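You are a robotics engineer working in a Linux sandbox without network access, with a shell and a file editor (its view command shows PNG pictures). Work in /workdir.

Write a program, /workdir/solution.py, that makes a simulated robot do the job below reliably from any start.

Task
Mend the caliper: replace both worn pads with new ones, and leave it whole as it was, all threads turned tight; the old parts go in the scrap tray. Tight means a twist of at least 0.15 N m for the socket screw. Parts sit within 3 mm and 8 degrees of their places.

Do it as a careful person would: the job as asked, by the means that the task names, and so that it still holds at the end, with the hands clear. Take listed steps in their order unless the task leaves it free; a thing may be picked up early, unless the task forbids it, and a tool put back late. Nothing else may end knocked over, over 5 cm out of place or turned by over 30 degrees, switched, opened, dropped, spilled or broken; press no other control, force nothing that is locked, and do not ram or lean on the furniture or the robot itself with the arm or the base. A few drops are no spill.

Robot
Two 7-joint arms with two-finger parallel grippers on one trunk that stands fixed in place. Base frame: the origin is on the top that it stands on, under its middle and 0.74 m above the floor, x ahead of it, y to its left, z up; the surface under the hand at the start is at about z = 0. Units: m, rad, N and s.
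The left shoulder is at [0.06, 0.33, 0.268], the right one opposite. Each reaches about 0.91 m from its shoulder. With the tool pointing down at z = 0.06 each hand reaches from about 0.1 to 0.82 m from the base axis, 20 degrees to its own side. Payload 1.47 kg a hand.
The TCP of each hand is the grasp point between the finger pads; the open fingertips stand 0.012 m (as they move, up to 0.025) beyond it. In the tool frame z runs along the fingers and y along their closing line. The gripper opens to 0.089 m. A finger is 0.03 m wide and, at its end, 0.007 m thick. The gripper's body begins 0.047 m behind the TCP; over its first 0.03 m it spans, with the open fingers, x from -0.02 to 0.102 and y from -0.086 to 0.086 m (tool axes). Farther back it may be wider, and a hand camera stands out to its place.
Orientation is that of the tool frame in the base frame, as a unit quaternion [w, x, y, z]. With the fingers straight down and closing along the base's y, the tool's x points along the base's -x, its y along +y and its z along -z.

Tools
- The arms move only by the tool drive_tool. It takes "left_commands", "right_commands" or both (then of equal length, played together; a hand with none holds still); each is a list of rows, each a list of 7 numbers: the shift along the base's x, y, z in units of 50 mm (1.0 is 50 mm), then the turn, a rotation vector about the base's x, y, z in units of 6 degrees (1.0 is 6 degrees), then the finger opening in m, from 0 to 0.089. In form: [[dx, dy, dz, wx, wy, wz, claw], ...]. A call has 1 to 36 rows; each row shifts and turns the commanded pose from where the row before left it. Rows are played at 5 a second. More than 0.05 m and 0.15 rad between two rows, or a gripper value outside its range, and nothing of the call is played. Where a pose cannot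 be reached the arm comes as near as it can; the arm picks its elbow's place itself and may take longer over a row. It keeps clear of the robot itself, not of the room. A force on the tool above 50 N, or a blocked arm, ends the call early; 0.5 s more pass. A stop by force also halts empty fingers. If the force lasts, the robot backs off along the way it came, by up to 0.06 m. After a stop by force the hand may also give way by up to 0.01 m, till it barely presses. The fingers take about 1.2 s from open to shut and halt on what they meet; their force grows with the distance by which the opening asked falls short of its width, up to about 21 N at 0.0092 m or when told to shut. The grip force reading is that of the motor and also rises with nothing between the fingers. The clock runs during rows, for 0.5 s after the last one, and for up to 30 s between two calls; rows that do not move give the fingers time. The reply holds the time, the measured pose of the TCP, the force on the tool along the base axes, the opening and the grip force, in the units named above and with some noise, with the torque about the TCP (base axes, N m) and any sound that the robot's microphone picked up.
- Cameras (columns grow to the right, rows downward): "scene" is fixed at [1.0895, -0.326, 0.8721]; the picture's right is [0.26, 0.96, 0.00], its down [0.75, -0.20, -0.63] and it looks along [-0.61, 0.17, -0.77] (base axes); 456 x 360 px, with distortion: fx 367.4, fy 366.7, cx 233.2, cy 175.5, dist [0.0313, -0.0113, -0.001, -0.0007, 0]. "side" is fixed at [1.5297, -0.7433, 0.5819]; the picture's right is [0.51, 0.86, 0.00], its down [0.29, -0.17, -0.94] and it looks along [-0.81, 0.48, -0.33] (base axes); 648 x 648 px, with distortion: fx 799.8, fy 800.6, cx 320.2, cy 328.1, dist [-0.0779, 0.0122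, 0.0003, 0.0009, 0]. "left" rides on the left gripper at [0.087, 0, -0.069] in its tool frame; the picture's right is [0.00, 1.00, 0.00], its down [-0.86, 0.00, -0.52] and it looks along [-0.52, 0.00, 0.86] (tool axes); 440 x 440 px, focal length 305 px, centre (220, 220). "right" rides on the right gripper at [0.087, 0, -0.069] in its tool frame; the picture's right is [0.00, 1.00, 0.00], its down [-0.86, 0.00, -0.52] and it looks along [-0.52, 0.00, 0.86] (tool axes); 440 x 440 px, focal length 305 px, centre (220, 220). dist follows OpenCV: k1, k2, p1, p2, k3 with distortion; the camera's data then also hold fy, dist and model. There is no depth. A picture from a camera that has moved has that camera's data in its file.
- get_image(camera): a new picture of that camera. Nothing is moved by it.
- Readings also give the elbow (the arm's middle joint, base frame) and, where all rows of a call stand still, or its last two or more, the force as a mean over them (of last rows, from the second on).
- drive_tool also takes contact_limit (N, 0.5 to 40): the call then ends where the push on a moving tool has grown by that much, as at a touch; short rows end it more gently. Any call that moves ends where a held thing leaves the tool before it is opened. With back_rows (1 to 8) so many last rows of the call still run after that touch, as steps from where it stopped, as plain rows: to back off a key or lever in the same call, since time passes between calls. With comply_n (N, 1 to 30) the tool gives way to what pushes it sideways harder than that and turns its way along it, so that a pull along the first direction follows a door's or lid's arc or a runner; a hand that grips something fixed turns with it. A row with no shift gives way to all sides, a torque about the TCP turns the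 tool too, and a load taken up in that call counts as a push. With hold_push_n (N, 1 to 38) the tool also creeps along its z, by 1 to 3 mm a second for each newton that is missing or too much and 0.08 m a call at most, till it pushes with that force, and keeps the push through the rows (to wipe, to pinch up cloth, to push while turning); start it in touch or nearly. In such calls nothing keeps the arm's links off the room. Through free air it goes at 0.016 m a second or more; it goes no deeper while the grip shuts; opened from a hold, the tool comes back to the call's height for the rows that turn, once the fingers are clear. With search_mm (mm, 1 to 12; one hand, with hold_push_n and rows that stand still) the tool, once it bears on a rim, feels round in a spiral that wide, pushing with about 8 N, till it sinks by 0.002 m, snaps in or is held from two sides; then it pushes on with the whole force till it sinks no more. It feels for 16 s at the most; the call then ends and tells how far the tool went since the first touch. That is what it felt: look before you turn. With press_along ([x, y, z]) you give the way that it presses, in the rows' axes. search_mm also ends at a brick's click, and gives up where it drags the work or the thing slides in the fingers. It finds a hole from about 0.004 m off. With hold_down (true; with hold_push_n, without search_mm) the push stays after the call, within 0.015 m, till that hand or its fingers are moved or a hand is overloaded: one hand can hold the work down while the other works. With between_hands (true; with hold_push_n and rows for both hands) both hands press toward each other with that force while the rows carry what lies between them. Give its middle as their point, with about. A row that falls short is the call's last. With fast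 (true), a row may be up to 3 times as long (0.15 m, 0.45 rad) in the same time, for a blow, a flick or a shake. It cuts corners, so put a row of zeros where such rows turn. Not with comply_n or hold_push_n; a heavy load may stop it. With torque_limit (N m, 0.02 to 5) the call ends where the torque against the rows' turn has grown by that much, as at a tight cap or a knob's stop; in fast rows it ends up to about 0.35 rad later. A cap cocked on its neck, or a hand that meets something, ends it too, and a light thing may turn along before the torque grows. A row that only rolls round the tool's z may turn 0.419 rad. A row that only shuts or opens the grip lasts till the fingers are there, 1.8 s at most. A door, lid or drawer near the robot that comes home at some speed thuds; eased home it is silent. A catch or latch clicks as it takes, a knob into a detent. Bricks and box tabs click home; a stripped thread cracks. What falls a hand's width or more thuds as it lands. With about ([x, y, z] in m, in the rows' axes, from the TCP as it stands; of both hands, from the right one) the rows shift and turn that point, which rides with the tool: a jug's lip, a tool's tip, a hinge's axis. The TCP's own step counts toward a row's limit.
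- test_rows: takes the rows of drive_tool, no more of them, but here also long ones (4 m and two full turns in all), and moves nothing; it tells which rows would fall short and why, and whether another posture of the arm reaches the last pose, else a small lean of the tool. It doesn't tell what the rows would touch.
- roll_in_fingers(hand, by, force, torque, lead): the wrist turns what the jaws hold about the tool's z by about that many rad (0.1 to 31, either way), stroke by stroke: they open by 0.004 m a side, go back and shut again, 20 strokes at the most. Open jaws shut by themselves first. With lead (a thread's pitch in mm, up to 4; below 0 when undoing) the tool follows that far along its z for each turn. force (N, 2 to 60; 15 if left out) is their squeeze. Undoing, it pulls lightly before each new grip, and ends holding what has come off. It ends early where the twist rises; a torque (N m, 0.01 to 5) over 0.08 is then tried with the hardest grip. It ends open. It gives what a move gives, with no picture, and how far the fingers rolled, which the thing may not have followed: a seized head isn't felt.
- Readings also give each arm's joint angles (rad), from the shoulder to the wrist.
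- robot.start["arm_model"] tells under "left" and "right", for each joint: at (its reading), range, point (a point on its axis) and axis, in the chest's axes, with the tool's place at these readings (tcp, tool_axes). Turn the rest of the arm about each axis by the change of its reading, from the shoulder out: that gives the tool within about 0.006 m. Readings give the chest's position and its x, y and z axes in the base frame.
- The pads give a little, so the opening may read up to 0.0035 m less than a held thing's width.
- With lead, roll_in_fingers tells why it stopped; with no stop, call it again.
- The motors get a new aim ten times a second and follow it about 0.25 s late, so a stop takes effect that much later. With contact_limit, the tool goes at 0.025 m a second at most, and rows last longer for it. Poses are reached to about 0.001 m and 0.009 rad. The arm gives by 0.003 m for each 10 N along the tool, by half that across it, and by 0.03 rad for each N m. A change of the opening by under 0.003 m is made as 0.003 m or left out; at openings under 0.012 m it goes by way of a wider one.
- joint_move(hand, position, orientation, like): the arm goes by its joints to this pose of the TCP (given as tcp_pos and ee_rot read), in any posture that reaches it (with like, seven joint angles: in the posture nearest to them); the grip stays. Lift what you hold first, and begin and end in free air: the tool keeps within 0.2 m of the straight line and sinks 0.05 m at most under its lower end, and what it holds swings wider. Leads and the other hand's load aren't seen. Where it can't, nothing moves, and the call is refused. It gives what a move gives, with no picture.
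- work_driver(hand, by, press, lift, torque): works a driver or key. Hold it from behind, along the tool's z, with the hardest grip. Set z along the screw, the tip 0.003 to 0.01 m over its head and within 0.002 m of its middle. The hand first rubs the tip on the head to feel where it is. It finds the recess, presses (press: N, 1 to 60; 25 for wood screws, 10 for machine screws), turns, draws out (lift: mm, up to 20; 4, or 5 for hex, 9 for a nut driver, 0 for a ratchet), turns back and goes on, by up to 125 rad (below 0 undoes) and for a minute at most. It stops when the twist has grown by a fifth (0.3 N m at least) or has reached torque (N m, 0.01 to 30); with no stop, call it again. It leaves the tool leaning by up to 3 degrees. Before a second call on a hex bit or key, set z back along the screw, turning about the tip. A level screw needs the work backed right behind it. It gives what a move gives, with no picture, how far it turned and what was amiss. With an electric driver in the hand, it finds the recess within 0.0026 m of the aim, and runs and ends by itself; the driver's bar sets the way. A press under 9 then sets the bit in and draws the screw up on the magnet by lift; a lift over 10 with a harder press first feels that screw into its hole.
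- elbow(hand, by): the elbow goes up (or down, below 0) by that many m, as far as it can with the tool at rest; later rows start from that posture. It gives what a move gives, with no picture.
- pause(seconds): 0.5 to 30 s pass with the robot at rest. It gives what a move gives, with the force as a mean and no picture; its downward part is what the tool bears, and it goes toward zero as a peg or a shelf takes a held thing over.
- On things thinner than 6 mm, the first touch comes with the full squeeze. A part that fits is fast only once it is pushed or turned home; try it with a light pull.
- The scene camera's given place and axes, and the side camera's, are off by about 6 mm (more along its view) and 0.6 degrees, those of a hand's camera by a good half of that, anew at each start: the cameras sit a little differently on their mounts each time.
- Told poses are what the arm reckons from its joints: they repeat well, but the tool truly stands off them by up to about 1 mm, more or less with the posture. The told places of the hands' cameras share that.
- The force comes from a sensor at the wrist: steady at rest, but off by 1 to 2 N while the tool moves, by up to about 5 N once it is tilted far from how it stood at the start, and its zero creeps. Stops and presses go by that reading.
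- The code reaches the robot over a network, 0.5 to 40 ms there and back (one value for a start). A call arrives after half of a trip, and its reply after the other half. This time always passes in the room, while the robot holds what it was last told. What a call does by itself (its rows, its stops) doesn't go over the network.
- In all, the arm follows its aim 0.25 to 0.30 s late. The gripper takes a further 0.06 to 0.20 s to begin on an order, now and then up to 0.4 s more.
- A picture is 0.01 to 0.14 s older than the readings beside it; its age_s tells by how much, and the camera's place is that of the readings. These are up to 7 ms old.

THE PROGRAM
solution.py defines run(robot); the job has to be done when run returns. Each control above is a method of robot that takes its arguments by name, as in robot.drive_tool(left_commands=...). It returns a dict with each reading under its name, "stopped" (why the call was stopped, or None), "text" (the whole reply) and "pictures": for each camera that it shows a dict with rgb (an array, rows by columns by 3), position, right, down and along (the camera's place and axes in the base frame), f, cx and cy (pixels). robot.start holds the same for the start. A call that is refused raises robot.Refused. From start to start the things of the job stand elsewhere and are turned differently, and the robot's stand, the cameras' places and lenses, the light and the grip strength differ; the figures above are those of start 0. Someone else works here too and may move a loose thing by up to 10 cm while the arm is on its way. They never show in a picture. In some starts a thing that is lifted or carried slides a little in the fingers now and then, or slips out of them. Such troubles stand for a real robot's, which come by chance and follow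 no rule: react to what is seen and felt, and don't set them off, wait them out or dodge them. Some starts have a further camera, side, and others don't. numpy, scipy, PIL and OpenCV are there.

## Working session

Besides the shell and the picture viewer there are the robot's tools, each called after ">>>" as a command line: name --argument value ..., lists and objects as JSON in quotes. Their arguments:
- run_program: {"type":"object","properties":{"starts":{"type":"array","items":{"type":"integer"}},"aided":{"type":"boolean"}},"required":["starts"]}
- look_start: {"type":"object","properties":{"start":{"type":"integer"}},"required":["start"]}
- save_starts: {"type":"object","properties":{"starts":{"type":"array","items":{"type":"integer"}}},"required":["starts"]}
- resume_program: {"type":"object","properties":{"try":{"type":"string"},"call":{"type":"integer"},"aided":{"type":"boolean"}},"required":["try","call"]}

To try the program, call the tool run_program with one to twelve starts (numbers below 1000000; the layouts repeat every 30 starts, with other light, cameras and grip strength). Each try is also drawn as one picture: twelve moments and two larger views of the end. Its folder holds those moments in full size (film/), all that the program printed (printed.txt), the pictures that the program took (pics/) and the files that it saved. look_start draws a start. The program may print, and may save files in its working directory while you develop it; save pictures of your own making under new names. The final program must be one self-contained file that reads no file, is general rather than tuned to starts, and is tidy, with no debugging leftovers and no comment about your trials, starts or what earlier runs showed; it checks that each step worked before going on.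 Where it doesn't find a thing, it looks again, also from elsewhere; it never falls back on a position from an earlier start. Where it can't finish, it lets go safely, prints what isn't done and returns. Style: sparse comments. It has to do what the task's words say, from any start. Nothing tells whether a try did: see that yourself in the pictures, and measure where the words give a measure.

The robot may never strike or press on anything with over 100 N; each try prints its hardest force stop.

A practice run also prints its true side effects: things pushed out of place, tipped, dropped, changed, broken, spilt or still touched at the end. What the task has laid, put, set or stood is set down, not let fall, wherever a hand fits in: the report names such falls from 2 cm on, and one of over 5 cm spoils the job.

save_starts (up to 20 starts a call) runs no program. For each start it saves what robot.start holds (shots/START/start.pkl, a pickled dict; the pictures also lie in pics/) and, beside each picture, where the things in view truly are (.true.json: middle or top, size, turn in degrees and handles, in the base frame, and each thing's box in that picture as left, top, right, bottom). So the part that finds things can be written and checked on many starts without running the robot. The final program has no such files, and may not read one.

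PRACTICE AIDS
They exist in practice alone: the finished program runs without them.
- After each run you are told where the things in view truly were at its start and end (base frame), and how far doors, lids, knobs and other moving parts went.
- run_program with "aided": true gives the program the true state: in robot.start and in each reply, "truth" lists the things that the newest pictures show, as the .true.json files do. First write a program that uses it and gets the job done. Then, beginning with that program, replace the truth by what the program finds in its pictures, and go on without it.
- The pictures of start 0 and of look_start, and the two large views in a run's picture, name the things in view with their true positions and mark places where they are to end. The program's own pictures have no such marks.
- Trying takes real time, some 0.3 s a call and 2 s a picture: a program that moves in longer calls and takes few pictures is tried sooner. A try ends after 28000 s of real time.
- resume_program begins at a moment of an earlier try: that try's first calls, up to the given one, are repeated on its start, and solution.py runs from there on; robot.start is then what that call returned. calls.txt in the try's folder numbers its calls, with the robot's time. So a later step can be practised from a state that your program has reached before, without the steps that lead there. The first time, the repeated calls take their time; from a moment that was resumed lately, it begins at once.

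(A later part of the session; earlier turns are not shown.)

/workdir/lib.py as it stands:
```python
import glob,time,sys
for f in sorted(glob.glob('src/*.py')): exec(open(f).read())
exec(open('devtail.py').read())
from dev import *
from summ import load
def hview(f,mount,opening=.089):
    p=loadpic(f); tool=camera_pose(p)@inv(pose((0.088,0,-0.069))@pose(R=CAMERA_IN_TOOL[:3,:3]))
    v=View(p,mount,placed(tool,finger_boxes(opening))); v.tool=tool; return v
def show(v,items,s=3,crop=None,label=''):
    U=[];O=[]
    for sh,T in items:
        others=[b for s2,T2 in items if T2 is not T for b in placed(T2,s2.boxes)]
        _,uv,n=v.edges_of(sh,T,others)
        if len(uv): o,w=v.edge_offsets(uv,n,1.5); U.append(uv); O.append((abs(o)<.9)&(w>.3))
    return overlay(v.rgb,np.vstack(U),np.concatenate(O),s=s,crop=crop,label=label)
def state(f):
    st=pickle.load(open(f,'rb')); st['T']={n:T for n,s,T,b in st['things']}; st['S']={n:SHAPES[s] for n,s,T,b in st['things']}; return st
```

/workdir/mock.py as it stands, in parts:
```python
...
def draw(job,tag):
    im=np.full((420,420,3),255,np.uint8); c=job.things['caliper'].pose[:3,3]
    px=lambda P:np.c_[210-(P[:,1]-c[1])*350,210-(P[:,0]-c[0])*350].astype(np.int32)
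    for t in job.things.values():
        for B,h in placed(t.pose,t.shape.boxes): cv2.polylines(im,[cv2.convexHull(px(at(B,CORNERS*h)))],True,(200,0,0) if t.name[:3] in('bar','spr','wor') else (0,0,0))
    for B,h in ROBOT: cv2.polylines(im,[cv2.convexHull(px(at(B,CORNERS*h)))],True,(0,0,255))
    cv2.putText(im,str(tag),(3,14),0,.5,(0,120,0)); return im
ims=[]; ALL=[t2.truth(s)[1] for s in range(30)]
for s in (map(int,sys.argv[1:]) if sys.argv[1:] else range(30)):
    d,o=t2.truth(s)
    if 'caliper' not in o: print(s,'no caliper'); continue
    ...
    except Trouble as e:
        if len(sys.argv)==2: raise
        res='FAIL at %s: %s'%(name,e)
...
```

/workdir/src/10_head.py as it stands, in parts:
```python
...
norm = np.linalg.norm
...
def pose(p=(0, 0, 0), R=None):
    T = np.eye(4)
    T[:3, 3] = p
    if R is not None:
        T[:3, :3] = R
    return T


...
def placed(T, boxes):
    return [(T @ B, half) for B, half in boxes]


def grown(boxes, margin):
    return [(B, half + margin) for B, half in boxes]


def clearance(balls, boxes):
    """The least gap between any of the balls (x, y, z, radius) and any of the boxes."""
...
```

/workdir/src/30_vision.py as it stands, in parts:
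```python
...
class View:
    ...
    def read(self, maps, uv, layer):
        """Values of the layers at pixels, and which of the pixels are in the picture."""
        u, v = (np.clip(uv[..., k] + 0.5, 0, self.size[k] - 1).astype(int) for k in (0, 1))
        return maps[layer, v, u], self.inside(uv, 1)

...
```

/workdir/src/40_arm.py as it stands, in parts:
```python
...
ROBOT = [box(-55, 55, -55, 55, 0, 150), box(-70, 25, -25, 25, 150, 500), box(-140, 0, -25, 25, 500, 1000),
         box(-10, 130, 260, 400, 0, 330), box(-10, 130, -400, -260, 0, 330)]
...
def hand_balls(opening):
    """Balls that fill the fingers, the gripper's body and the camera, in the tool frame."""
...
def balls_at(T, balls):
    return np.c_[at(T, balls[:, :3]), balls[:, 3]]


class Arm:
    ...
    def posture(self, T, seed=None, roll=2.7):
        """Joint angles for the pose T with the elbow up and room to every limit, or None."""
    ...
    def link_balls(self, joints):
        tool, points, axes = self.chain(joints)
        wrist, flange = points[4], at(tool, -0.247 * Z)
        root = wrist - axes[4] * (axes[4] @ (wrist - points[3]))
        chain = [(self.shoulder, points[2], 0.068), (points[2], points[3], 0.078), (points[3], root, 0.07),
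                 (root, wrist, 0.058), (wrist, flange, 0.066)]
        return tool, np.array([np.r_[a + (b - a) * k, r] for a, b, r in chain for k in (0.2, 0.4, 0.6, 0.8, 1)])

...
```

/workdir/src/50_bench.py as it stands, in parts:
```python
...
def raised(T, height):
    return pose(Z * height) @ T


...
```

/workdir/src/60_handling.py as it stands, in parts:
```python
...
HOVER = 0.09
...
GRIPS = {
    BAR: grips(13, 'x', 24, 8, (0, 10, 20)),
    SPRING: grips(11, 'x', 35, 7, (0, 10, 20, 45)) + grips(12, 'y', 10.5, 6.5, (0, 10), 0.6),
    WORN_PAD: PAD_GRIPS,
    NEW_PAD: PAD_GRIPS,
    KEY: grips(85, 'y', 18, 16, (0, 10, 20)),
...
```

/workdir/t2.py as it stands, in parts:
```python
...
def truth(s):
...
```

```bash
cd /workdir; cut -c1-200 runs/017_start0/printed.txt | grep -v 'TRUE [lk]\|drawn\|STATE\|TRUE hex\|<drive_tool> stopped in row [0-9]* (right hand): TOUCH' | sed 's/\[0\.[0-9]*, 0\.[0-9]*, 0\.[0-9]*\]$//' | tail -n +14 | head -190
```

```text
[26 62s] gauge key 0.7534 [  0.7  -0.4  -2.   -3.2 -11.1   0.5] 0.018
[26 62s] SLID
[28 66s] felt 0.0016 [-1.21 -0.14  3.61]
[30 70s] felt 0.0005 [-0.9  -0.01  3.19]
[33 76s] stroke [ 0.1737 -0.2463  0.8135] [-0.7 -0.7  5.6] [-0.07  0.02  0.  ] [ 0.726 -2.403] None
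[36 85s] stroke [ 0.1487 -0.1789  1.6126] [-0.2  0.1  3.2] [-0.08  0.12 -0.01] [ 0.668 -2.424] None
[39 93s] stroke [ 0.0514 -0.3674  2.7128] [-1.1 -0.4  5.4] [-0.11  0.12  0.  ] [ 0.63  -2.431] None
[42 102s] stroke [-0.1728 -0.2581  3.7153] [-1.4 -0.5  4.5] [-0.1   0.11  0.  ] [ 0.607 -2.442] None
[45 110s] stroke [-0.2534 -0.4374  4.7153] [-2.5 -0.7  5. ] [-0.13  0.05  0.  ] [ 0.592 -2.443] None
[48 119s] stroke [-0.4613 -0.6629  5.8138] [-1.2 -0.2  4.4] [-0.11  0.15  0.01] [ 0.585 -2.447] None
[51 128s] stroke [-0.5469 -0.3666  6.9127] [-0.9  0.   4.8] [-0.13  0.1   0.  ] [ 0.578 -2.456] None
[54 136s] stroke [-0.1486 -0.1674  7.0128] [-1.9 -0.3  4.5] [-0.08  0.08  0.01] [ 0.574 -2.454] None
[57 145s] stroke [0.1729 0.2116 7.2116] [-1.1  0.   4.6] [-0.1   0.14  0.02] [ 0.571 -2.459] None
[61 149s]      TRUE socket screw [0.607, -0.1, 0.122] -69.0 
[61 149s] gauge key 0.7671 [-0.4  0.   0.8  2.   9.4  0.7] 0.018
[63 153s] felt -0.0004 [-1.1  -0.07  3.2 ]
[65 157s] felt 0.008 [-0.86 -0.32  3.47]
[67 160s] ===== 2 undo screw 2
[69 167s]      TRUE socket screw [0.607, -0.1, 0.122] -68.0 
[69 167s] gauge key 0.726 [ 0.9  0.   0.2  1.1 -1.6 -0.3] 0.018
[71 171s] felt 0.0001 [-0.84 -0.16  3.15]
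[73 175s] felt 0.0004 [-1.22 -0.36  3.64]
[76 181s] stroke [-0.6449 -0.6457  0.4685] [-0.8 -0.3  3.7] [-0.09  0.    0.  ] [ 0.117 -2.618] None
[79 189s] stroke [-0.9129 -0.3103  1.47  ] [-2.3 -0.8  5.9] [-0.06  0.05  0.  ] [ 0.173 -2.618] None
[82 198s] stroke [-0.5168 -0.4312  2.5687] [-1.7 -0.3  4. ] [-0.08  0.03  0.  ] [ 0.208 -2.616] None
[85 207s] stroke [-0.625  -0.3515  3.4677] [-1.7 -1.   5.9] [-0.1   0.19  0.  ] [ 0.227 -2.611] None
[88 215s] stroke [-0.5193 -0.6308  4.8687] [-0.8 -0.4  3.8] [-0.04  0.08 -0.01] [ 0.237 -2.613] None
[91 224s] stroke [-0.5981 -0.5365  5.4683] [-1.7 -1.7  4.6] [-0.16  0.14  0.  ] [ 0.244 -2.616] None
[94 233s] stroke [-0.6523 -0.4668  6.2679] [-1.3 -0.3  4.6] [-0.1   0.02 -0.01] [ 0.251 -2.609] None
[97 241s] stroke [ 0.0543 -0.5458  6.8685] [-1.5 -0.3  3.8] [-0.05  0.15  0.01] [ 0.255 -2.611] None
[100 250s] stroke [ 0.0757 -0.5514  6.9677] [-2.3 -0.3  5.5] [-0.01  0.09  0.01] [ 0.26  -2.615] None
[103 253s]      TRUE socket screw [0.525, -0.182, 0.122] -78.0 
[103 253s] gauge wide 0.6338 0.726 [ 1.2 -0.3  0.5  2.7  1.6 -0. ]
[103 253s] gauge key 0.726 [ 1.2 -0.1  0.5  2.3  2.1 -0. ] 0.018
[105 258s] felt -0.0008 [-1.03 -0.18  3.39]
[107 262s] felt 0.0082 [-0.71  0.11  3.37]
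[109 265s] ===== 3 put the key down
[111 268s]      TRUE socket screw [0.525, -0.182, 0.122] -79.0 
[111 268s] gauge key 0.863 [ 0.4  0.8 -0.7  4.4  4.3 -0.6] 0.018
[111 268s] locate holder 0.8304 [-0.2  0.1 -0.3 -0.8 -0.1 -2.4]
[113 274s] lowered key 0.0005 stopped in row 23 (right hand): TOUCHu [-0.5  1.   0.5] [ 0.2  0.1  0.5  4.   1.  -1.4]
[116 278s] ===== 4 take off the bar
[116 278s] take bar 0.024 [ 0.  0. -1.] [ 0.4461 -0.2614  0.0004]
[119 282s] inspect bar 0.9407 [ 0.1  0.1  0.3  1.2 -4.7  0.2]
[122 286s] gripped 0.024 [-0.4  0.1 -0.1  2.8  2.1  0.6]
[127 292s]      TRUE retaining bar [0.447, -0.261, 0.042] 75.0 
[127 292s]      TRUE socket screw [0.504, -0.276, 0.038] -127.0 
[127 292s]      TRUE socket screw [0.391, -0.248, 0.038] -139.0 
[127 292s] gauge bar 0.8077 [ 0.   0.  -0.4 -2.5 -0.1  2.2] 0.024
[129 298s] lowered bar 0.0006 stopped in row 24 (right hand): TOUCHu [-0.4  0.  -1.1] [ 0.4 -0.2  0.6 -4.5 -1.5  2.6]
[132 302s] ===== 5 take off spring 1
[132 302s] take spring 1 0.035 [ 0.  0. -1.] [ 0.3659 -0.1616  0.0004]
[135 305s]      TRUE retaining bar [0.447, -0.262, 0.01] 75.0 
[135 305s]      TRUE socket screw [0.503, -0.277, 0.014] -127.0 
[135 305s]      TRUE socket screw [0.39, -0.247, 0.014] -138.0 
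[135 305s] inspect spring 1 0.908 [ 0.2  0.2  0.2 -2.6 -1.3 -0.4]
[138 310s] gripped 0.0355 [ 0.2 -0.1  0.1  0.2  0.9  1. ]
[143 315s]      TRUE pad spring [0.366, -0.162, 0.037] 165.0 
[143 315s] gauge wide 0.475 0.8049 [ -0.3  -0.9  -4.5  41.  -10.4   1.2]
[143 315s] gauge spring 1 0.8049 [ 0.9 -0.  -4.5 -0.6 42.3  1.2] 0.0355
[143 315s] SLID
[145 321s] lowered spring 1 -0.0013 stopped in row 24 (right hand): TOUCHu [-0.4  0.3  0.6] [ 0.6  0.5 -1.3  2.9 -2.6  2.3]
[148 325s] ===== 6 take off spring 2
[148 325s] take spring 2 0.035 [ 0.  0. -1.] [ 0.406  -0.0216  0.0004]
[150 327s]      TRUE pad spring [0.366, -0.161, 0.009] 165.0 
[150 327s] inspect spring 2 0.8506 [  0.1  -0.    0.2 -16.7  12.9   0.9]
[153 331s] gripped 0.0355 [-0.3 -0.2  0.1  0.3 -3.7 -0.2]
[158 337s]      TRUE pad spring [0.406, -0.021, 0.041] 75.0 
[158 337s] gauge spring 2 0.7692 [ 0.2 -0.1 -0.4  0.2 22.5 -3. ] 0.0355
[158 337s] SLID
[160 343s] lowered spring 2 -0.0004 stopped in row 24 (right hand): TOUCHu [-0.2 -0.1  1. ] [ 0.2  0.  -0.4 -3.  -2.3 -4. ]
[163 348s] ===== 7 scrap worn pad 1
[163 348s] take worn pad 1 0.03 [-0.   -0.34 -0.94] [ 0.2563 -0.0383  0.007 ]
[166 354s]      TRUE pad spring [0.407, -0.022, 0.009] 75.0 
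[166 354s] inspect worn pad 1 0.7685 [ 0.1  0.2  0.1  2.5 -2.5  2.1]
[169 358s] gripped 0.0299 [-0.3 -0.4  0.2  1.2  5.1  4.1]
[175 364s]      TRUE worn pad [0.264, -0.004, 0.07] 168.0 
[175 364s] gauge wide 0.1605 0.3333 [  -0.7   -4.8   17.5 -238.3   48.2    3.3]
[175 364s] gauge worn pad 1 0.3333 [   4.9    0.3   17.5    1.9 -243.2    2.8] 0.0299
[175 364s] locate tray 0.7447 [ 3.1 -8.1 -0.3 -0.9 -1.1 14.9]
[177 371s] lowered worn pad 1 -0.0029 None [0.3 1.3 0.3] [ 0.3  0.4 -2.9 -4.1  1.5  3.7]
[180 375s] ===== 8 scrap worn pad 2
[180 375s] take worn pad 2 0.03 [ 0.    0.5  -0.87] [0.2735 0.0202 0.0097]
[182 379s]      TRUE worn pad [0.266, -0.016, 0.009] 169.0 
[182 379s] inspect worn pad 2 0.8734 [ -0.4  -1.4   0.  -16.9  13.5   1.6]
[185 383s] gripped 0.0299 [-0.4  0.1 -0.1  0.5  2.1  2.7]
[190 389s]      TRUE worn pad [0.281, 0.056, 0.072] -11.0 
[190 389s] gauge wide 0.1494 0.8462 [  1.1   5.9 -12.6 236.9 -43.8   3.8]
[190 389s] gauge worn pad 2 0.8462 [ -6.1  -0.1 -12.6  -2.9 240.9   2.8] 0.0299
[190 389s] SLID
[190 389s] locate tray 0.6329 [-1.3 -3.8 -0.2 -2.5  2.2  5. ]
[195 397s] lowered worn pad 2 0.0057 stopped in row 19 (right hand): TOUCHu [-0.1 -0.3 -1.5] [-0.2 -0.   5.7 -2.4  2.9 -1.9]
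[198 401s] ===== 9 fit new pad 1
[198 401s] take new pad 1 0.03 [-0.   -0.17 -0.98] [ 0.5834 -0.124   0.038 ]
[201 404s]      TRUE worn pad [0.279, 0.052, 0.009] -11.0 
[201 404s] locate rack 0.8943 [-3.6  1.8 -0.5 -0.3 -0.5 14.1]
[201 404s] inspect new pad 1 0.8067 [ 0.2  0.  -0.1  0.4 -5.7  0.2]
[204 409s] gripped 0.0299 [ 0.3 -0.2  0.4  0.5 -0.2  0.7]
[209 415s]      TRUE new brake pad [0.579, -0.128, 0.139] 135.0 
[209 415s]      TRUE new brake pad [0.718, -0.313, 0.04] 118.0 
[209 415s] gauge wide 0.6897 0.6897 [-0.8 -1.   0.4 -1.3 -2.6  0. ]
[209 415s] gauge new pad 1 0.6897 [ 1.3  0.1  0.7  1.9 -3.6 -0.8] 0.0299
[211 423s] lowered new pad 1 -0.0011 stopped in row 27 (right hand): TOUCHu [ 0.8  0.7 -1.6] [ 0.7  0.3 -1.1  0.6 -0.7 -3.1]
[214 425s]      TRUE new brake pad [0.58, -0.128, 0.072] 135.0 
[214 425s] inspect new pad 1 0.9143 [-0.4 -0.1 -0.  13.5 -9.3  2.6]
[214 425s] fitted new pad 1 [ -0.2  -0.3  -1.2 -17.1  -2.9  -0.6]
[215 427s] ===== 10 fit new pad 2
[215 427s] take new pad 2 0.03 [ 0.  0. -1.] [ 0.5483 -0.1594  0.0378]
[217 431s] locate rack 0.9491 [-0.4  0.4  0.3 -0.2  0.7  0.9]
[217 431s] inspect new pad 2 0.907 [-0.3 -0.1  0.1 -1.8  3.8  0.9]
[220 435s] gripped 0.0299 [ 0.3  0.3  0.3 -0.8 -0.5 -2. ]
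[225 443s]      TRUE new brake pad [0.553, -0.156, 0.138] -45.0 
[225 443s]      TRUE pad holder [0.741, -0.301, 0.013] 118.0 
[225 443s] gauge new pad 2 0.7843 [ 0.4  0.3  0.5  3.  -9.4  1.9] 0.0299
[231 454s] lowered new pad 2 -0.0005 stopped in row 27 (right hand): TOUCHu [-0.4  0.4 -2. ] [-0.1  0.  -0.5  0.8  0.8  0.5]
[234 456s]      TRUE new brake pad [0.553, -0.155, 0.072] -45.0 
[234 456s] inspect new pad 2 0.9245 [ 0.4 -0.3 -0.  -4.3  4.3 -0. ]
[234 456s] fitted new pad 2 [-0.5 -0.  -0.5  6.1 -1.1  0.5]
[235 458s] ===== 11 fit spring 1
[235 458s] take spring 1 0.035 [ 0.  0. -1.] [ 0.5832 -0.1247  0.0901]
[238 460s] locate spring 1 0.8851 [-0.8 -0.8  0.  -0.7 -0.2 -2.4]
[241 465s] gripped 0.0355 [ 0.1 -0.1 -0.1 -0.9  1.3 -3.2]
[246 470s]      TRUE pad spring [0.584, -0.124, 0.134] 135.0 
[246 470s] gauge spring 1 0.75 [ -0.2   0.1   0.8  -0.  -16.3   3.1] 0.0355
[248 477s] lowered spring 1 -0.0007 stopped in row 26 (right hand): TOUCHu [-0.6  0.2  1.2] [ 0.8 -0.  -0.7 -2.5  0.1  2.8]
[251 480s] inspect spring 1 0.908 [-0.3  0.1  0.3 -0.7  0.5  2.5]
[251 480s] fitted spring 1 [-0.3 -0.4 -0.4  2.7  1.8  5.3]
[252 481s] ===== 12 fit spring 2
[252 481s] take spring 2 0.035 [ 0.  0. -1.] [ 0.5491 -0.159   0.0902]
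[254 484s] locate spring 2 0.908 [ 0.3 -0.3 -0.1 -0.2  0.   6. ]
[257 488s] missed None 0.0
[259 491s] take spring 2 0.035 [ 0.  0. -1.] [ 0.5491 -0.159   0.0902]
[261 492s]      TRUE pad spring [0.46, -0.022, 0.009] 76.0 
[261 492s] locate spring 2 0.0116 [-10.   10.   -0.   -0.    0.  -34.9]
[261 492s] searched spring 2 0.7727 [53.6  0.  -0.1  0.5 -0.2 13.9]
[261 492s] take spring 2 0.035 [ 0.  0. -1.] [ 0.5491 -0.159   0.0902]
[263 497s] locate spring 2 0.8736 [ 0.3 -0.   0.1  0.1 -0.5 -4.7]
[266 501s] gripped 0.0355 [ 0.3 -0.  -0.3 -2.  -1.1 -0.1]
[271 507s]      TRUE pad spring [0.55, -0.159, 0.133] -45.0 
[271 507s] gauge spring 2 0.875 [ -0.1   0.1   0.   -0.1 -15.6   2.8] 0.0355
[273 514s] lowered spring 2 0.0009 stopped in row 26 (right hand): TOUCHu [-0.7  0.3  0.7] [ 0.3 -0.1  0.9  2.9  2.7  5.8]
[276 516s]      TRUE pad spring [0.55, -0.158, 0.099] -45.0 
[276 516s] inspect spring 2 0.7701 [  0.4   0.6  -0.2 -16.6  12.7  -4.9]
[276 516s] fitted spring 2 [-0.2 -0.8  0.7 20.5 -1.3  0.9]
[277 518s] ===== 13 fit the bar
[277 518s] take bar 0.024 [ 0.  0. -1.] [ 0.5656 -0.1411  0.1091]
[280 521s] locate bar 0.8264 [ 0.4 -0.3 -0.2 -0.5  0.2  1. ]
[283 525s] gripped 0.024 [-0.1 -0.1  0.  -5.3 -3.4 -3.2]
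[288 531s]      TRUE retaining bar [0.566, -0.141, 0.147] 135.0 
[288 531s]      TRUE socket screw [0.608, -0.1, 0.143] -67.0 
[288 531s]      TRUE socket screw [0.525, -0.182, 0.144] -78.0 
[288 531s] gauge wide 0.6883 0.6795 [ 0.  -0.  -0.   1.7 -0.5  2. ]
[288 531s] gauge bar 0.6883 [ 0.   0.1  0.  -0.4  1.5  1.7] 0.024
[294 540s] lowered bar 0.0005 stopped in row 21 (right hand): TOUCHu [-1.5 -0.4  1.6] [ 0.2  0.7  0.5  5.  -3.3  2.4]
[297 542s]      TRUE socket screw [0.607, -0.1, 0.122] -19.0 
[297 542s]      TRUE socket screw [0.525, -0.182, 0.122] -127.0 
[297 542s] inspect bar 0.9481 [ 0.1 -0.4  0.1 -2.6 -0.3 -3.1]
[297 542s] fitted bar [-0.1 -0.4  0.5 -4.2  0.9 -0.7]
[298 544s] ===== 14 take the key again
[298 544s] take key 0.018 [ 0.  0. -1.] [ 0.5993 -0.4615  0.0064]
[301 548s] locate holder 0.8519 [ 0.3 -0.1  0.   1.5 -1.   1.6]
[301 548s] inspect key 0.813 [-0.   0.   0.3  0.1  1.1  0.2]
[304 552s] gripped 0.018 [ 0.1 -0.1 -0.1 -1.   4.5 -4.2]
[307 556s] ===== 15 tighten screw 1
[309 559s] gauge wide 0.4384 0.7733 [ 1.1 -0.2 -6.9  0.5  1.  -0.4]
[309 559s] gauge key 0.7733 [ 1.1 -0.1 -6.9  0.3  1.  -0.4] 0.018
[309 559s] SLID
[311 563s] felt -0.0006 [-0.94 -0.24  2.97]
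[313 567s] felt 0.0079 [-1.18 -0.28  3.12]
[316 573s] stroke [0.7019 0.6388 6.3249] [-0.7  0.3  3.3] [ 0.01 -0.06  0.  ] [-0.623  2.449] None
[319 582s] stroke [0.9694 0.4955 5.2235] [ 0.1 -0.2  3.1] [-0.04 -0.24  0.01] [-0.513  2.489] None
[322 591s] stroke [0.433  0.4306 4.2225] [-1.1  0.4  5.2] [ 0.   -0.08  0.01] [-0.442  2.503] None
[325 599s] stroke [0.333  0.4306 3.1225] [-1.1  0.9  5.1] [-0.03  0.02  0.02] [-0.401  2.513] None
[328 608s] stroke [0.243  0.5602 2.0181] [-0.7  0.2  4.4] [-0.16  0.06  0.01] [-0.34   2.534] None
[331 617s] stroke [0.612  0.2681 0.9204] [-1.   0.5  3.2] [ 0.01 -0.03  0.01] [-0.304  2.546] None
[335 631s] stroke [ 0.449   0.1936 -0.0856] [-1.6 -0.4  4.8] [-0.1   0.06  0.01] [-0.283  2.548] None
[338 639s]   <drive_tool> stopped in row 16 (right hand): the torque grew by the amount asked; t
[338 639s] stroke [-0.0611 -0.7462 -0.2704] [-0.5  0.   0.6] [-0.05 -0.09  0.  ] [ 0.265 -1.025] stopped in row 16 (right hand): the torque grew by the amount asked; t
[339 640s] tighten 0.17 -0.0004
[340 642s] tighten 0.32 -0.0004
[341 643s] tighten 0.43 -0.0004
[342 644s] eased [-0.15  0.08  0.05]
[343 645s] BINDS [-0.9  0.1  3.4] [ 0.04 -0.01  0.  ] [ 0.6073 -0.0986  0.1281]
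[347 653s]      TRUE socket screw [0.607, -0.1, 0.114] -39.0 
[347 653s] gauge key 0.7467 [ 0.6  0.2  0.2  2.  -9.2  2.6] 0.018
[349 657s] felt -0.0007 [-1.26  0.11  3.26]
[351 661s] felt 0.0004 [-0.95 -0.22  2.38]
[353 664s] ===== 16 tighten screw 2
[355 671s] gauge key 0.7333 [ 0.6  0.3 -0.5  1.6 -9.7  0.2] 0.018
[357 675s] felt -0.0001 [-1.58 -0.21  3.48]
```

View /workdir/runs/017_start0/film.png

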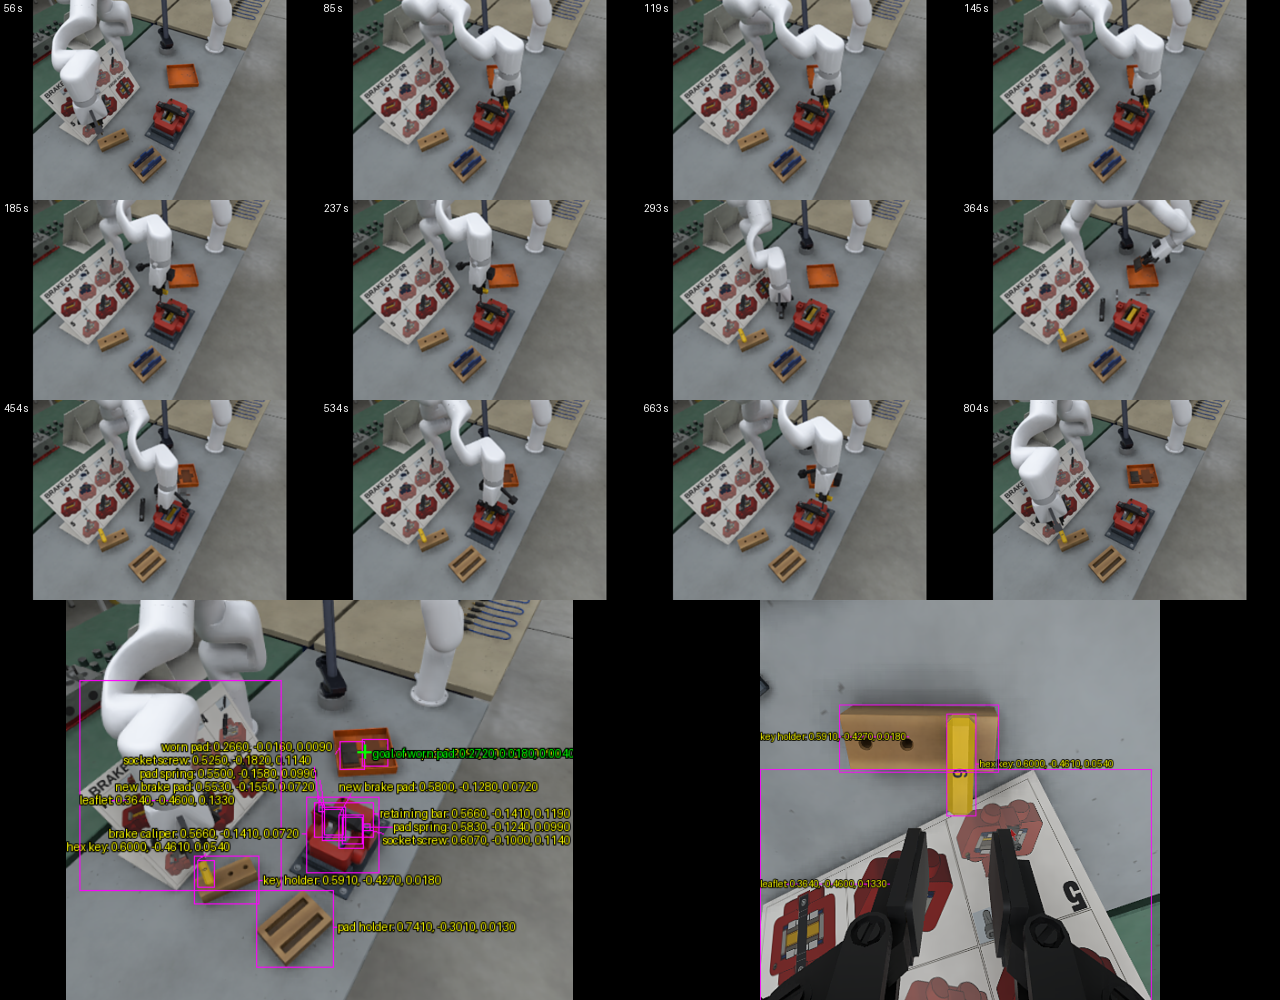

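```bash
cd /workdir; python3 - <<'E'
s=open('mock.py').read()
s=s.replace("ims=[]; ALL=[t2.truth(s)[1] for s in range(30)]\n","ims=[]; ALL=[t2.truth(s)[1] for s in range(30)]\nMI=np.diag([1.,-1,1,1]); ALL+=[{k:MI@T@(MI if k=='holder' else np.diag([-1.,1,1,1])) for k,T in o.items()} for o in ALL]\n")
s=s.replace("if len(sys.argv)==2: raise","ims.append(draw(job,'%d fail'%s))\n        if len(sys.argv)==2: raise")
open('mock.py','w').write(s)
E
cat > t8.py <<'E'
import sys; sys.argv=['x',sys.argv[1]]
try: exec(open('mock.py').read())
except Trouble as e: print(sys.argv[1],name,e)
arm=job.arm
def why(T,g):
    low=arm.posture(T)
    if low is None: return 'noIK'
    high=arm.posture(raised(T,HOVER),low)
    if high is None: return 'noIKhigh'
    hands=np.vstack([balls_at(raised(T,h),hand_balls(g.claw)) for h in (0,.008,.02,.045,HOVER)])
    links=np.vstack([arm.link_balls(j)[1] for j in (low,high)])
    r=[]
    for n,bs in [(t.name,grown(placed(t.pose,t.shape.boxes),.008*(t.name=='leaflet'))) for t in job.things.values()]+[('robot',ROBOT[:3])]:
        for w,b in (('hand',hands),('link',links)):
            c=clearance(b,bs)
            if c<0: r.append('%s/%s %.0f'%(n,w,c*1000))
    if clearance(hands,ROBOT[3:])<0: r.append('base')
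    return ' '.join(r) or 'ok j4=%.2f'%high[3]
for n in (['key'] if 'key' in name else ['new pad 1','new pad 2']):
    p=job.things[n]; print(n,np.round(p.pose[:3,3],3),'r',norm((p.pose[:3,3]-arm.shoulder)[:2]))
    if p.base and p.base.name!='caliper':
      for g in GRIPS[p.shape]: print('   w%.0f'%(g.width*1000),np.round((p.pose@g.tool)[:3,2],2),why(p.pose@g.tool,g),end=';')
      print()
E
for s in 18 19 25 27 21 5; do python3 t8.py $s | cut -c1-1500; done; python3 mock.py 1 22 18 19 21 25 27 5 14 4| cut -c1-150
```

```text
18 take the key the key cannot be worked on the screws
key [ 0.712 -0.56   0.006] r 0.691356140928827
   w18 [-0.13 -0.31 -0.94] noIKhigh;   w18 [-0.07 -0.16 -0.98] noIKhigh;   w18 [ 0.  0. -1.] leaflet/link -12;   w18 [ 0.07  0.16 -0.98] leaflet/link -13;   w18 [ 0.13  0.31 -0.94] leaflet/link -14;   w18 [ 0.13  0.31 -0.94] leaflet/link -14;   w18 [ 0.07  0.16 -0.98] leaflet/link -13;   w18 [ 0.  0. -1.] leaflet/link -12;   w18 [-0.07 -0.16 -0.98] noIKhigh;   w18 [-0.13 -0.31 -0.94] noIKhigh;
19 fit new pad 1 no grip suits the new pad 1
new pad 1 [ 0.771 -0.356  0.006] r 0.710867435688678
   w30 [-0.28 -0.59 -0.76] noIK;   w30 [-0.18 -0.39 -0.9 ] noIK;   w30 [-0.11 -0.25 -0.96] noIK;   w30 [-0.04 -0.09 -1.  ] noIK;   w30 [ 0.03  0.07 -1.  ] noIKhigh;   w30 [ 0.1   0.22 -0.97] leaflet/link -12;   w30 [ 0.17  0.37 -0.91] leaflet/link -11;   w30 [ 0.24  0.51 -0.83] leaflet/link -11;   w30 [ 0.32  0.69 -0.65] leaflet/link -13;   w30 [ 0.32  0.69 -0.65] leaflet/link -13;   w30 [ 0.24  0.51 -0.83] leaflet/link -11;   w30 [ 0.17  0.37 -0.91] leaflet/link -11;   w30 [ 0.1   0.22 -0.97] leaflet/link -12;   w30 [ 0.03  0.07 -1.  ] noIKhigh;   w30 [-0.04 -0.09 -1.  ] noIK;   w30 [-0.11 -0.25 -0.96] noIK;   w30 [-0.18 -0.39 -0.9 ] noIK;   w30 [-0.28 -0.59 -0.76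] noIK;   w5 [-0.2   0.17 -0.96] noIK;   w5 [-0.09  0.13 -0.99] noIK;   w5 [ 0.03  0.07 -1.  ] noIKhigh;   w5 [ 0.16  0.01 -0.99] leaflet/link -7;   w5 [ 0.27 -0.04 -0.96] leaflet/link -2;   w5 [ 0.27 -0.04 -0.96] noIKhigh;   w5 [ 0.16  0.01 -0.99] noIK;   w5 [ 0.03  0.07 -1.  ] noIK;   w5 [-0.09  0.13 -0.99] noIK;   w5 [-0.2   0.17 -0.96] noIK;
new pad 2 [ 0.75  -0.401  0.006] r 0.6931618939315165
   w30 [-0.28 -0.59 -0.76] noIK;   w30 [-0.18 -0.39 -0.9 ] noIK;   w30 [-0.11 -0.25 -0.96] noIK;   w30 [-0.04 -0.09 -1.  ] noIKhigh;   w30 [ 0.03  0.07 -1.  ] leaflet/link -11;   w30 [ 0.1   0.22 -0.97] leaflet/link -10;   w30 [ 0.17  0.37 -0.91] leaflet/link -9;   w30 [ 0.24  0.51 -0.83] leaflet/link -10;   w30 [ 0.32  0.69 -0.65] leaflet/link -12;   w30 [ 0.32  0.69 -0.65] leaflet/link -12;   w30 [ 0.24  0.51 -0.83] leaflet/link -10;   w30 [ 0.17  0.37 -0.91] leaflet/link -9;   w30 [ 0.1   0.22 -0.97] leaflet/link -10;   w30 [ 0.03  0.07 -1.  ] leaflet/link -11;   w30 [-0.04 -0.09 -1.  ] noIKhigh;   w30 [-0.11 -0.25 -0.96] noIK;   w30 [-0.18 -0.39 -0.9 ] noIK;   w30 [-0.28 -0.59 -0.76] noIK;   w5 [-0.2   0.17 -0.96] noIK;   w5 [-0.09  0.13 -0.99] noIK;   w5 [ 0.03  0.07 -1.  ] leaflet/link -11;   w5 [ 0.16  0.01 -0.99] leaflet/link -4;   w5 [ 0.27 -0.04 -0.96] ok j4=1.44;   w5 [ 0.27 -0.04 -0.96] noIK;   w5 [ 0.16  0.01 -0.99] noIK;   w5 [ 0.03  0.07 -1.  ] noIK;   w5 [-0.09  0.13 -0.99] noIK;   w5 [-0.2   0.17 -0.96] noIK;
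25 fit new pad 1 no grip suits the new pad 1
new pad 1 [ 0.806 -0.307  0.006] r 0.7466582954350601
   w30 [-0.6  -0.24 -0.76] noIK;   w30 [-0.4  -0.16 -0.9 ] noIK;   w30 [-0.25 -0.1  -0.96] noIK;   w30 [-0.09 -0.04 -1.  ] noIK;   w30 [ 0.07  0.03 -1.  ] noIK;   w30 [ 0.23  0.09 -0.97] leaflet/link -17;   w30 [ 0.38  0.15 -0.91] leaflet/link -10;   w30 [ 0.52  0.21 -0.83] leaflet/link -7;   w30 [ 0.7   0.28 -0.65] leaflet/link -6;   w30 [ 0.7   0.28 -0.65] leaflet/link -7;   w30 [ 0.52  0.21 -0.83] leaflet/link -7;   w30 [ 0.38  0.15 -0.91] leaflet/link -10;   w30 [ 0.23  0.09 -0.97] noIKhigh;   w30 [ 0.07  0.03 -1.  ] noIK;   w30 [-0.09 -0.04 -1.  ] noIK;   w30 [-0.25 -0.1  -0.96] noIK;   w30 [-0.4  -0.16 -0.9 ] noIK;   w30 [-0.6  -0.24 -0.76] noIK;   w5 [-0.03  0.27 -0.96] noIK;   w5 [ 0.02  0.16 -0.99] noIK;   w5 [ 0.07  0.03 -1.  ] noIK;   w5 [ 0.12 -0.1  -0.99] noIKhigh;   w5 [ 0.16 -0.21 -0.96] noIKhigh;   w5 [ 0.16 -0.21 -0.96] noIKhigh;   w5 [ 0.12 -0.1  -0.99] noIKhigh;   w5 [ 0.07  0.03 -1.  ] noIK;   w5 [ 0.02  0.16 -0.99] noIK;   w5 [-0.03  0.27 -0.96] noIK;
new pad 2 [ 0.76  -0.326  0.006] r 0.7005156432851876
   w30 [-0.6  -0.24 -0.76] noIK;   w30 [-0.4  -0.16 -0.9 ] noIK;   w30 [-0.25 -0.1  -0.96] noIK;   w30 [-0.09 -0.04 -1.  ] noIK;   w30 [ 0.07  0.03 -1.  ] leaflet/link -14;   w30 [ 0.23  0.09 -0.97] leaflet/link -6;   w30 [ 0.38  0.15 -0.91] leaflet/link -2;   w30 [ 0.52  0.21 -0.83] ok j4=1.74;   w30 [ 0.7   0.28 -0.65] ok j4=1.81;   w30 [ 0.7   0.28 -0.65] ok j4=1.81;   w30 [ 0.52  0.21 -0.83] ok j4=1.74;   w30 [ 0.38  0.15 -0.91] leaflet/link -2;   w30 [ 0.23  0.09 -0.97] leaflet/link -6;   w30 [ 0.07  0.03 -1.  ] noIK;   w30 [-0.09 -0.04 -1.  ] noIK;   w30 [-0.25 -0.1  -0.96] noIK;   w30 [-0.4  -0.16 -0.9 ] noIK;   w30 [-0.6  -0.24 -0.76] noIK;   w5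 [-0.03  0.27 -0.96] noIKhigh;   w5 [ 0.02  0.16 -0.99] leaflet/link -18;   w5 [ 0.07  0.03 -1.  ] leaflet/link -14;   w5 [ 0.12 -0.1  -0.99] leaflet/link -11;   w5 [ 0.16 -0.21 -0.96] leaflet/link -9;   w5 [ 0.16 -0.21 -0.96] leaflet/link -9;   w5 [ 0.12 -0.1  -0.99] leaflet/link -11;   w5 [ 0.07  0.03 -1.  ] leaflet/link -14;   w5 [ 0.02  0.16 -0.99] leaflet/link -18;   w5 [-0.03  0.27 -0.96] noIKhigh;
27 fit new pad 1 no grip suits the new pad 1
new pad 1 [ 0.774 -0.3    0.006] r 0.7145084370692779
   w30 [-0.21 -0.62 -0.76] noIK;   w30 [-0.14 -0.41 -0.9 ] noIK;   w30 [-0.09 -0.26 -0.96] noIK;   w30 [-0.03 -0.09 -1.  ] noIK;   w30 [ 0.02  0.07 -1.  ] noIKhigh;   w30 [ 0.08  0.23 -0.97] leaflet/link -19;   w30 [ 0.13  0.39 -0.91] leaflet/link -17;   w30 [ 0.18  0.53 -0.83] leaflet/link -17;   w30 [ 0.25  0.72 -0.65] leaflet/link -18;   w30 [ 0.25  0.72 -0.65] leaflet/link -18;   w30 [ 0.18  0.53 -0.83] leaflet/link -17;   w30 [ 0.13  0.39 -0.91] leaflet/link -17;   w30 [ 0.08  0.23 -0.97] leaflet/link -19;   w30 [ 0.02  0.07 -1.  ] noIKhigh;   w30 [-0.03 -0.09 -1.  ] noIK;   w30 [-0.09 -0.26 -0.96] noIK;   w30 [-0.14 -0.41 -0.9 ] noIK;   w30 [-0.21 -0.62 -0.76] noIK;   w5 [-0.22  0.15 -0.96] noIK;   w5 [-0.11  0.12 -0.99] noIK;   w5 [ 0.02  0.07 -1.  ] noIKhigh;   w5 [ 0.16  0.02 -0.99] leaflet/link -14;   w5 [ 0.27 -0.02 -0.96] leaflet/link -8;   w5 [ 0.27 -0.02 -0.96] noIK;   w5 [ 0.16  0.02 -0.99] noIK;   w5 [ 0.02  0.07 -1.  ] noIK;   w5 [-0.11  0.12 -0.99] noIK;   w5 [-0.22  0.15 -0.96] noIK;
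new pad 2 [ 0.758 -0.346  0.006] r 0.697967610214288
   w30 [-0.21 -0.62 -0.76] noIK;   w30 [-0.14 -0.41 -0.9 ] noIK;   w30 [-0.09 -0.26 -0.96] noIK;   w30 [-0.03 -0.09 -1.  ] noIKhigh;   w30 [ 0.02  0.07 -1.  ] leaflet/link -18;   w30 [ 0.08  0.23 -0.97] leaflet/link -16;   w30 [ 0.13  0.39 -0.91] leaflet/link -14;   w30 [ 0.18  0.53 -0.83] leaflet/link -14;   w30 [ 0.25  0.72 -0.65] leaflet/link -16;   w30 [ 0.25  0.72 -0.65] leaflet/link -16;   w30 [ 0.18  0.53 -0.83] leaflet/link -14;   w30 [ 0.13  0.39 -0.91] leaflet/link -14;   w30 [ 0.08  0.23 -0.97] leaflet/link -15;   w30 [ 0.02  0.07 -1.  ] leaflet/link -18;   w30 [-0.03 -0.09 -1.  ] noIKhigh;   w30 [-0.09 -0.26 -0.96] noIK;   w30 [-0.14 -0.41 -0.9 ] noIK;   w30 [-0.21 -0.62 -0.76] noIK;   w5 [-0.22  0.15 -0.96] noIK;   w5 [-0.11  0.12 -0.99] noIK;   w5 [ 0.02  0.07 -1.  ] leaflet/link -18;   w5 [ 0.16  0.02 -0.99] leaflet/link -10;   w5 [ 0.27 -0.02 -0.96] leaflet/link -5;   w5 [ 0.27 -0.02 -0.96] noIK;   w5 [ 0.16  0.02 -0.99] noIK;   w5 [ 0.02  0.07 -1.  ] noIK;   w5 [-0.11  0.12 -0.99] noIK;   w5 [-0.22  0.15 -0.96] noIK;
 (guessed holder 0.03)21 fit new pad 1 there is no clear way for the arm
new pad 1 [0.467 0.683 0.006] r 0.5388679209140442
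   w30 [ 0.44 -0.48 -0.76] ok j4=1.77;   w30 [ 0.3  -0.32 -0.9 ] ok j4=1.82;   w30 [ 0.18 -0.2  -0.96] ok j4=1.84;   w30 [ 0.07 -0.07 -1.  ] ok j4=1.85;   w30 [-0.05  0.05 -1.  ] ok j4=1.84;   w30 [-0.17  0.18 -0.97] ok j4=1.82;   w30 [-0.28  0.3  -0.91] ok j4=1.78;   w30 [-0.38  0.41 -0.83] ok j4=1.73;   w30 [-0.52  0.55 -0.65] ok j4=1.65;   w30 [-0.52  0.55 -0.65] ok j4=1.65;   w30 [-0.38  0.41 -0.83] ok j4=1.73;   w30 [-0.28  0.3  -0.91] ok j4=1.78;   w30 [-0.17  0.18 -0.97] ok j4=1.81;   w30 [-0.05  0.05 -1.  ] ok j4=1.84;   w30 [ 0.07 -0.07 -1.  ] ok j4=1.85;   w30 [ 0.18 -0.2  -0.96] ok j4=1.84;   w30 [ 0.3  -0.32 -0.9 ] ok j4=1.82;   w30 [ 0.44 -0.48 -0.76] ok j4=1.77;   w5 [-0.24 -0.12 -0.96] ok j4=1.47;   w5 [-0.15 -0.04 -0.99] ok j4=1.65;   w5 [-0.05  0.05 -1.  ] ok j4=1.84;   w5 [ 0.05  0.15 -0.99] ok j4=2.00;   w5 [ 0.14  0.23 -0.96] ok j4=2.14;   w5 [ 0.14  0.23 -0.96] noIK;   w5 [ 0.05  0.15 -0.99] noIK;   w5 [-0.05  0.05 -1.  ] noIK;   w5 [-0.15 -0.04 -0.99] noIK;   w5 [-0.24 -0.12 -0.96] noIK;
new pad 2 [0.501 0.647 0.006] r 0.5428745060639739
   w30 [ 0.44 -0.48 -0.76] ok j4=1.82;   w30 [ 0.3  -0.32 -0.9 ] ok j4=1.85;   w30 [ 0.18 -0.2  -0.96] ok j4=1.85;   w30 [ 0.07 -0.07 -1.  ] ok j4=1.84;   w30 [-0.05  0.05 -1.  ] ok j4=1.81;   w30 [-0.17  0.18 -0.97] ok j4=1.77;   w30 [-0.28  0.3  -0.91] ok j4=1.71;   w30 [-0.38  0.41 -0.83] ok j4=1.65;   w30 [-0.52  0.55 -0.65] ok j4=1.54;   w30 [-0.52  0.55 -0.65] ok j4=1.54;   w30 [-0.38  0.41 -0.83] ok j4=1.65;   w30 [-0.28  0.3  -0.91] ok j4=1.71;   w30 [-0.17  0.18 -0.97] ok j4=1.77;   w30 [-0.05  0.05 -1.  ] ok j4=1.81;   w30 [ 0.07 -0.07 -1.  ] ok j4=1.84;   w30 [ 0.18 -0.2  -0.96] ok j4=1.85;   w30 [ 0.3  -0.32 -0.9 ] ok j4=1.85;   w30 [ 0.44 -0.48 -0.76] ok j4=1.82;   w5 [-0.24 -0.12 -0.96] ok j4=1.44;   w5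 [-0.15 -0.04 -0.99] ok j4=1.62;   w5 [-0.05  0.05 -1.  ] ok j4=1.81;   w5 [ 0.05  0.15 -0.99] ok j4=1.97;   w5 [ 0.14  0.23 -0.96] ok j4=2.11;   w5 [ 0.14  0.23 -0.96] noIK;   w5 [ 0.05  0.15 -0.99] noIK;   w5 [-0.05  0.05 -1.  ] noIK;   w5 [-0.15 -0.04 -0.99] noIK;   w5 [-0.24 -0.12 -0.96] noIK;
5 OK 11s cpu jointjump [ 1.   0.2 -0.8 -0.1 -0.3  0.   0.2]|key w18 lean20->20 tilt0|sweep 240|sweep 240|bar w24 lean0->0 tilt0|spring1 w35 lean0->0 tilt0|spring2 w35 lean0->0 tilt0|wornpad1 w30 lean20->48 tilt68|wornpad2 w30 lean30->38 tilt68|newpad1 w30 lean0->0 tilt0|newpad2 w30 lean0->0 tilt0|spring1 w35 lean0->0 tilt0|spring2 w35 lean0->0 tilt0|bar w24 lean0->0 tilt0|key w18 lean20->20 tilt0
key [ 0.754 -0.515  0.006] r 0.7181648359534182
   w18 [-0.21 -0.27 -0.94] noIK;   w18 [-0.11 -0.14 -0.98] noIK;   w18 [-0. -0. -1.] noIK;   w18 [ 0.11  0.14 -0.98] noIKhigh;   w18 [ 0.21  0.27 -0.94] ok j4=0.86;   w18 [ 0.21  0.27 -0.94] ok j4=0.86;   w18 [ 0.11  0.14 -0.98] noIKhigh;   w18 [-0. -0. -1.] noIK;   w18 [-0.11 -0.14 -0.98] noIK;   w18 [-0.21 -0.27 -0.94] noIK;
 (guessed tray 0.29)1 OK 9s cpu key w18 lean0->0 tilt0|sweep 300|sweep 300|bar w24 lean0->0 tilt0|spring1 w35 lean0->0 tilt0|spring2 w35 lean20->20 ti
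 (guessed tray 0.34)22 OK 7s cpu key w18 lean0->0 tilt0|sweep 300|sweep 300|bar w24 lean0->0 tilt0|spring1 w35 lean20->20 tilt0|spring2 w35 lean20->20
18 FAIL at take the key: the key cannot be worked on the screws 0s cpu 
19 FAIL at fit new pad 1: no grip suits the new pad 1 7s cpu jointjump [ 0.9  0.1 -0.7 -0.1 -0.3  0.   0.2]|key w18 lean0->0 tilt0|sweep 300|sweep 300
 (guessed holder 0.03)21 FAIL at fit new pad 1: there is no clear way for the arm 7s cpu key w18 lean0->0 tilt0|sweep 300|sweep 300|bar w24 lean0->0 t
25 FAIL at fit new pad 1: no grip suits the new pad 1 7s cpu key w18 lean0->0 tilt0|sweep 300|sweep 300|bar w24 lean0->0 tilt0|spring1 w35 lean0->0 ti
27 FAIL at fit new pad 1: no grip suits the new pad 1 7s cpu key w18 lean0->0 tilt0|sweep 300|sweep 300|bar w24 lean0->0 tilt0|spring1 w35 lean0->0 ti
5 OK 11s cpu jointjump [ 1.   0.2 -0.8 -0.1 -0.3  0.   0.2]|key w18 lean20->20 tilt0|sweep 240|sweep 240|bar w24 lean0->0 tilt0|spring1 w35 lean0->0 t
14 OK 16s cpu key w18 lean20->20 tilt0|sweep 120|sweep 240|bar w24 lean0->0 tilt0|spring1 w35 lean0->0 tilt0|spring2 w35 lean0->0 tilt0|wornpad1 w30 l
 (guessed tray 0.13)4 OK 7s cpu key w18 lean10->10 tilt0|sweep 300|sweep 300|bar w24 lean0->0 tilt0|spring1 w35 lean0->0 tilt0|spring2 w35 lean0->0 ti
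```

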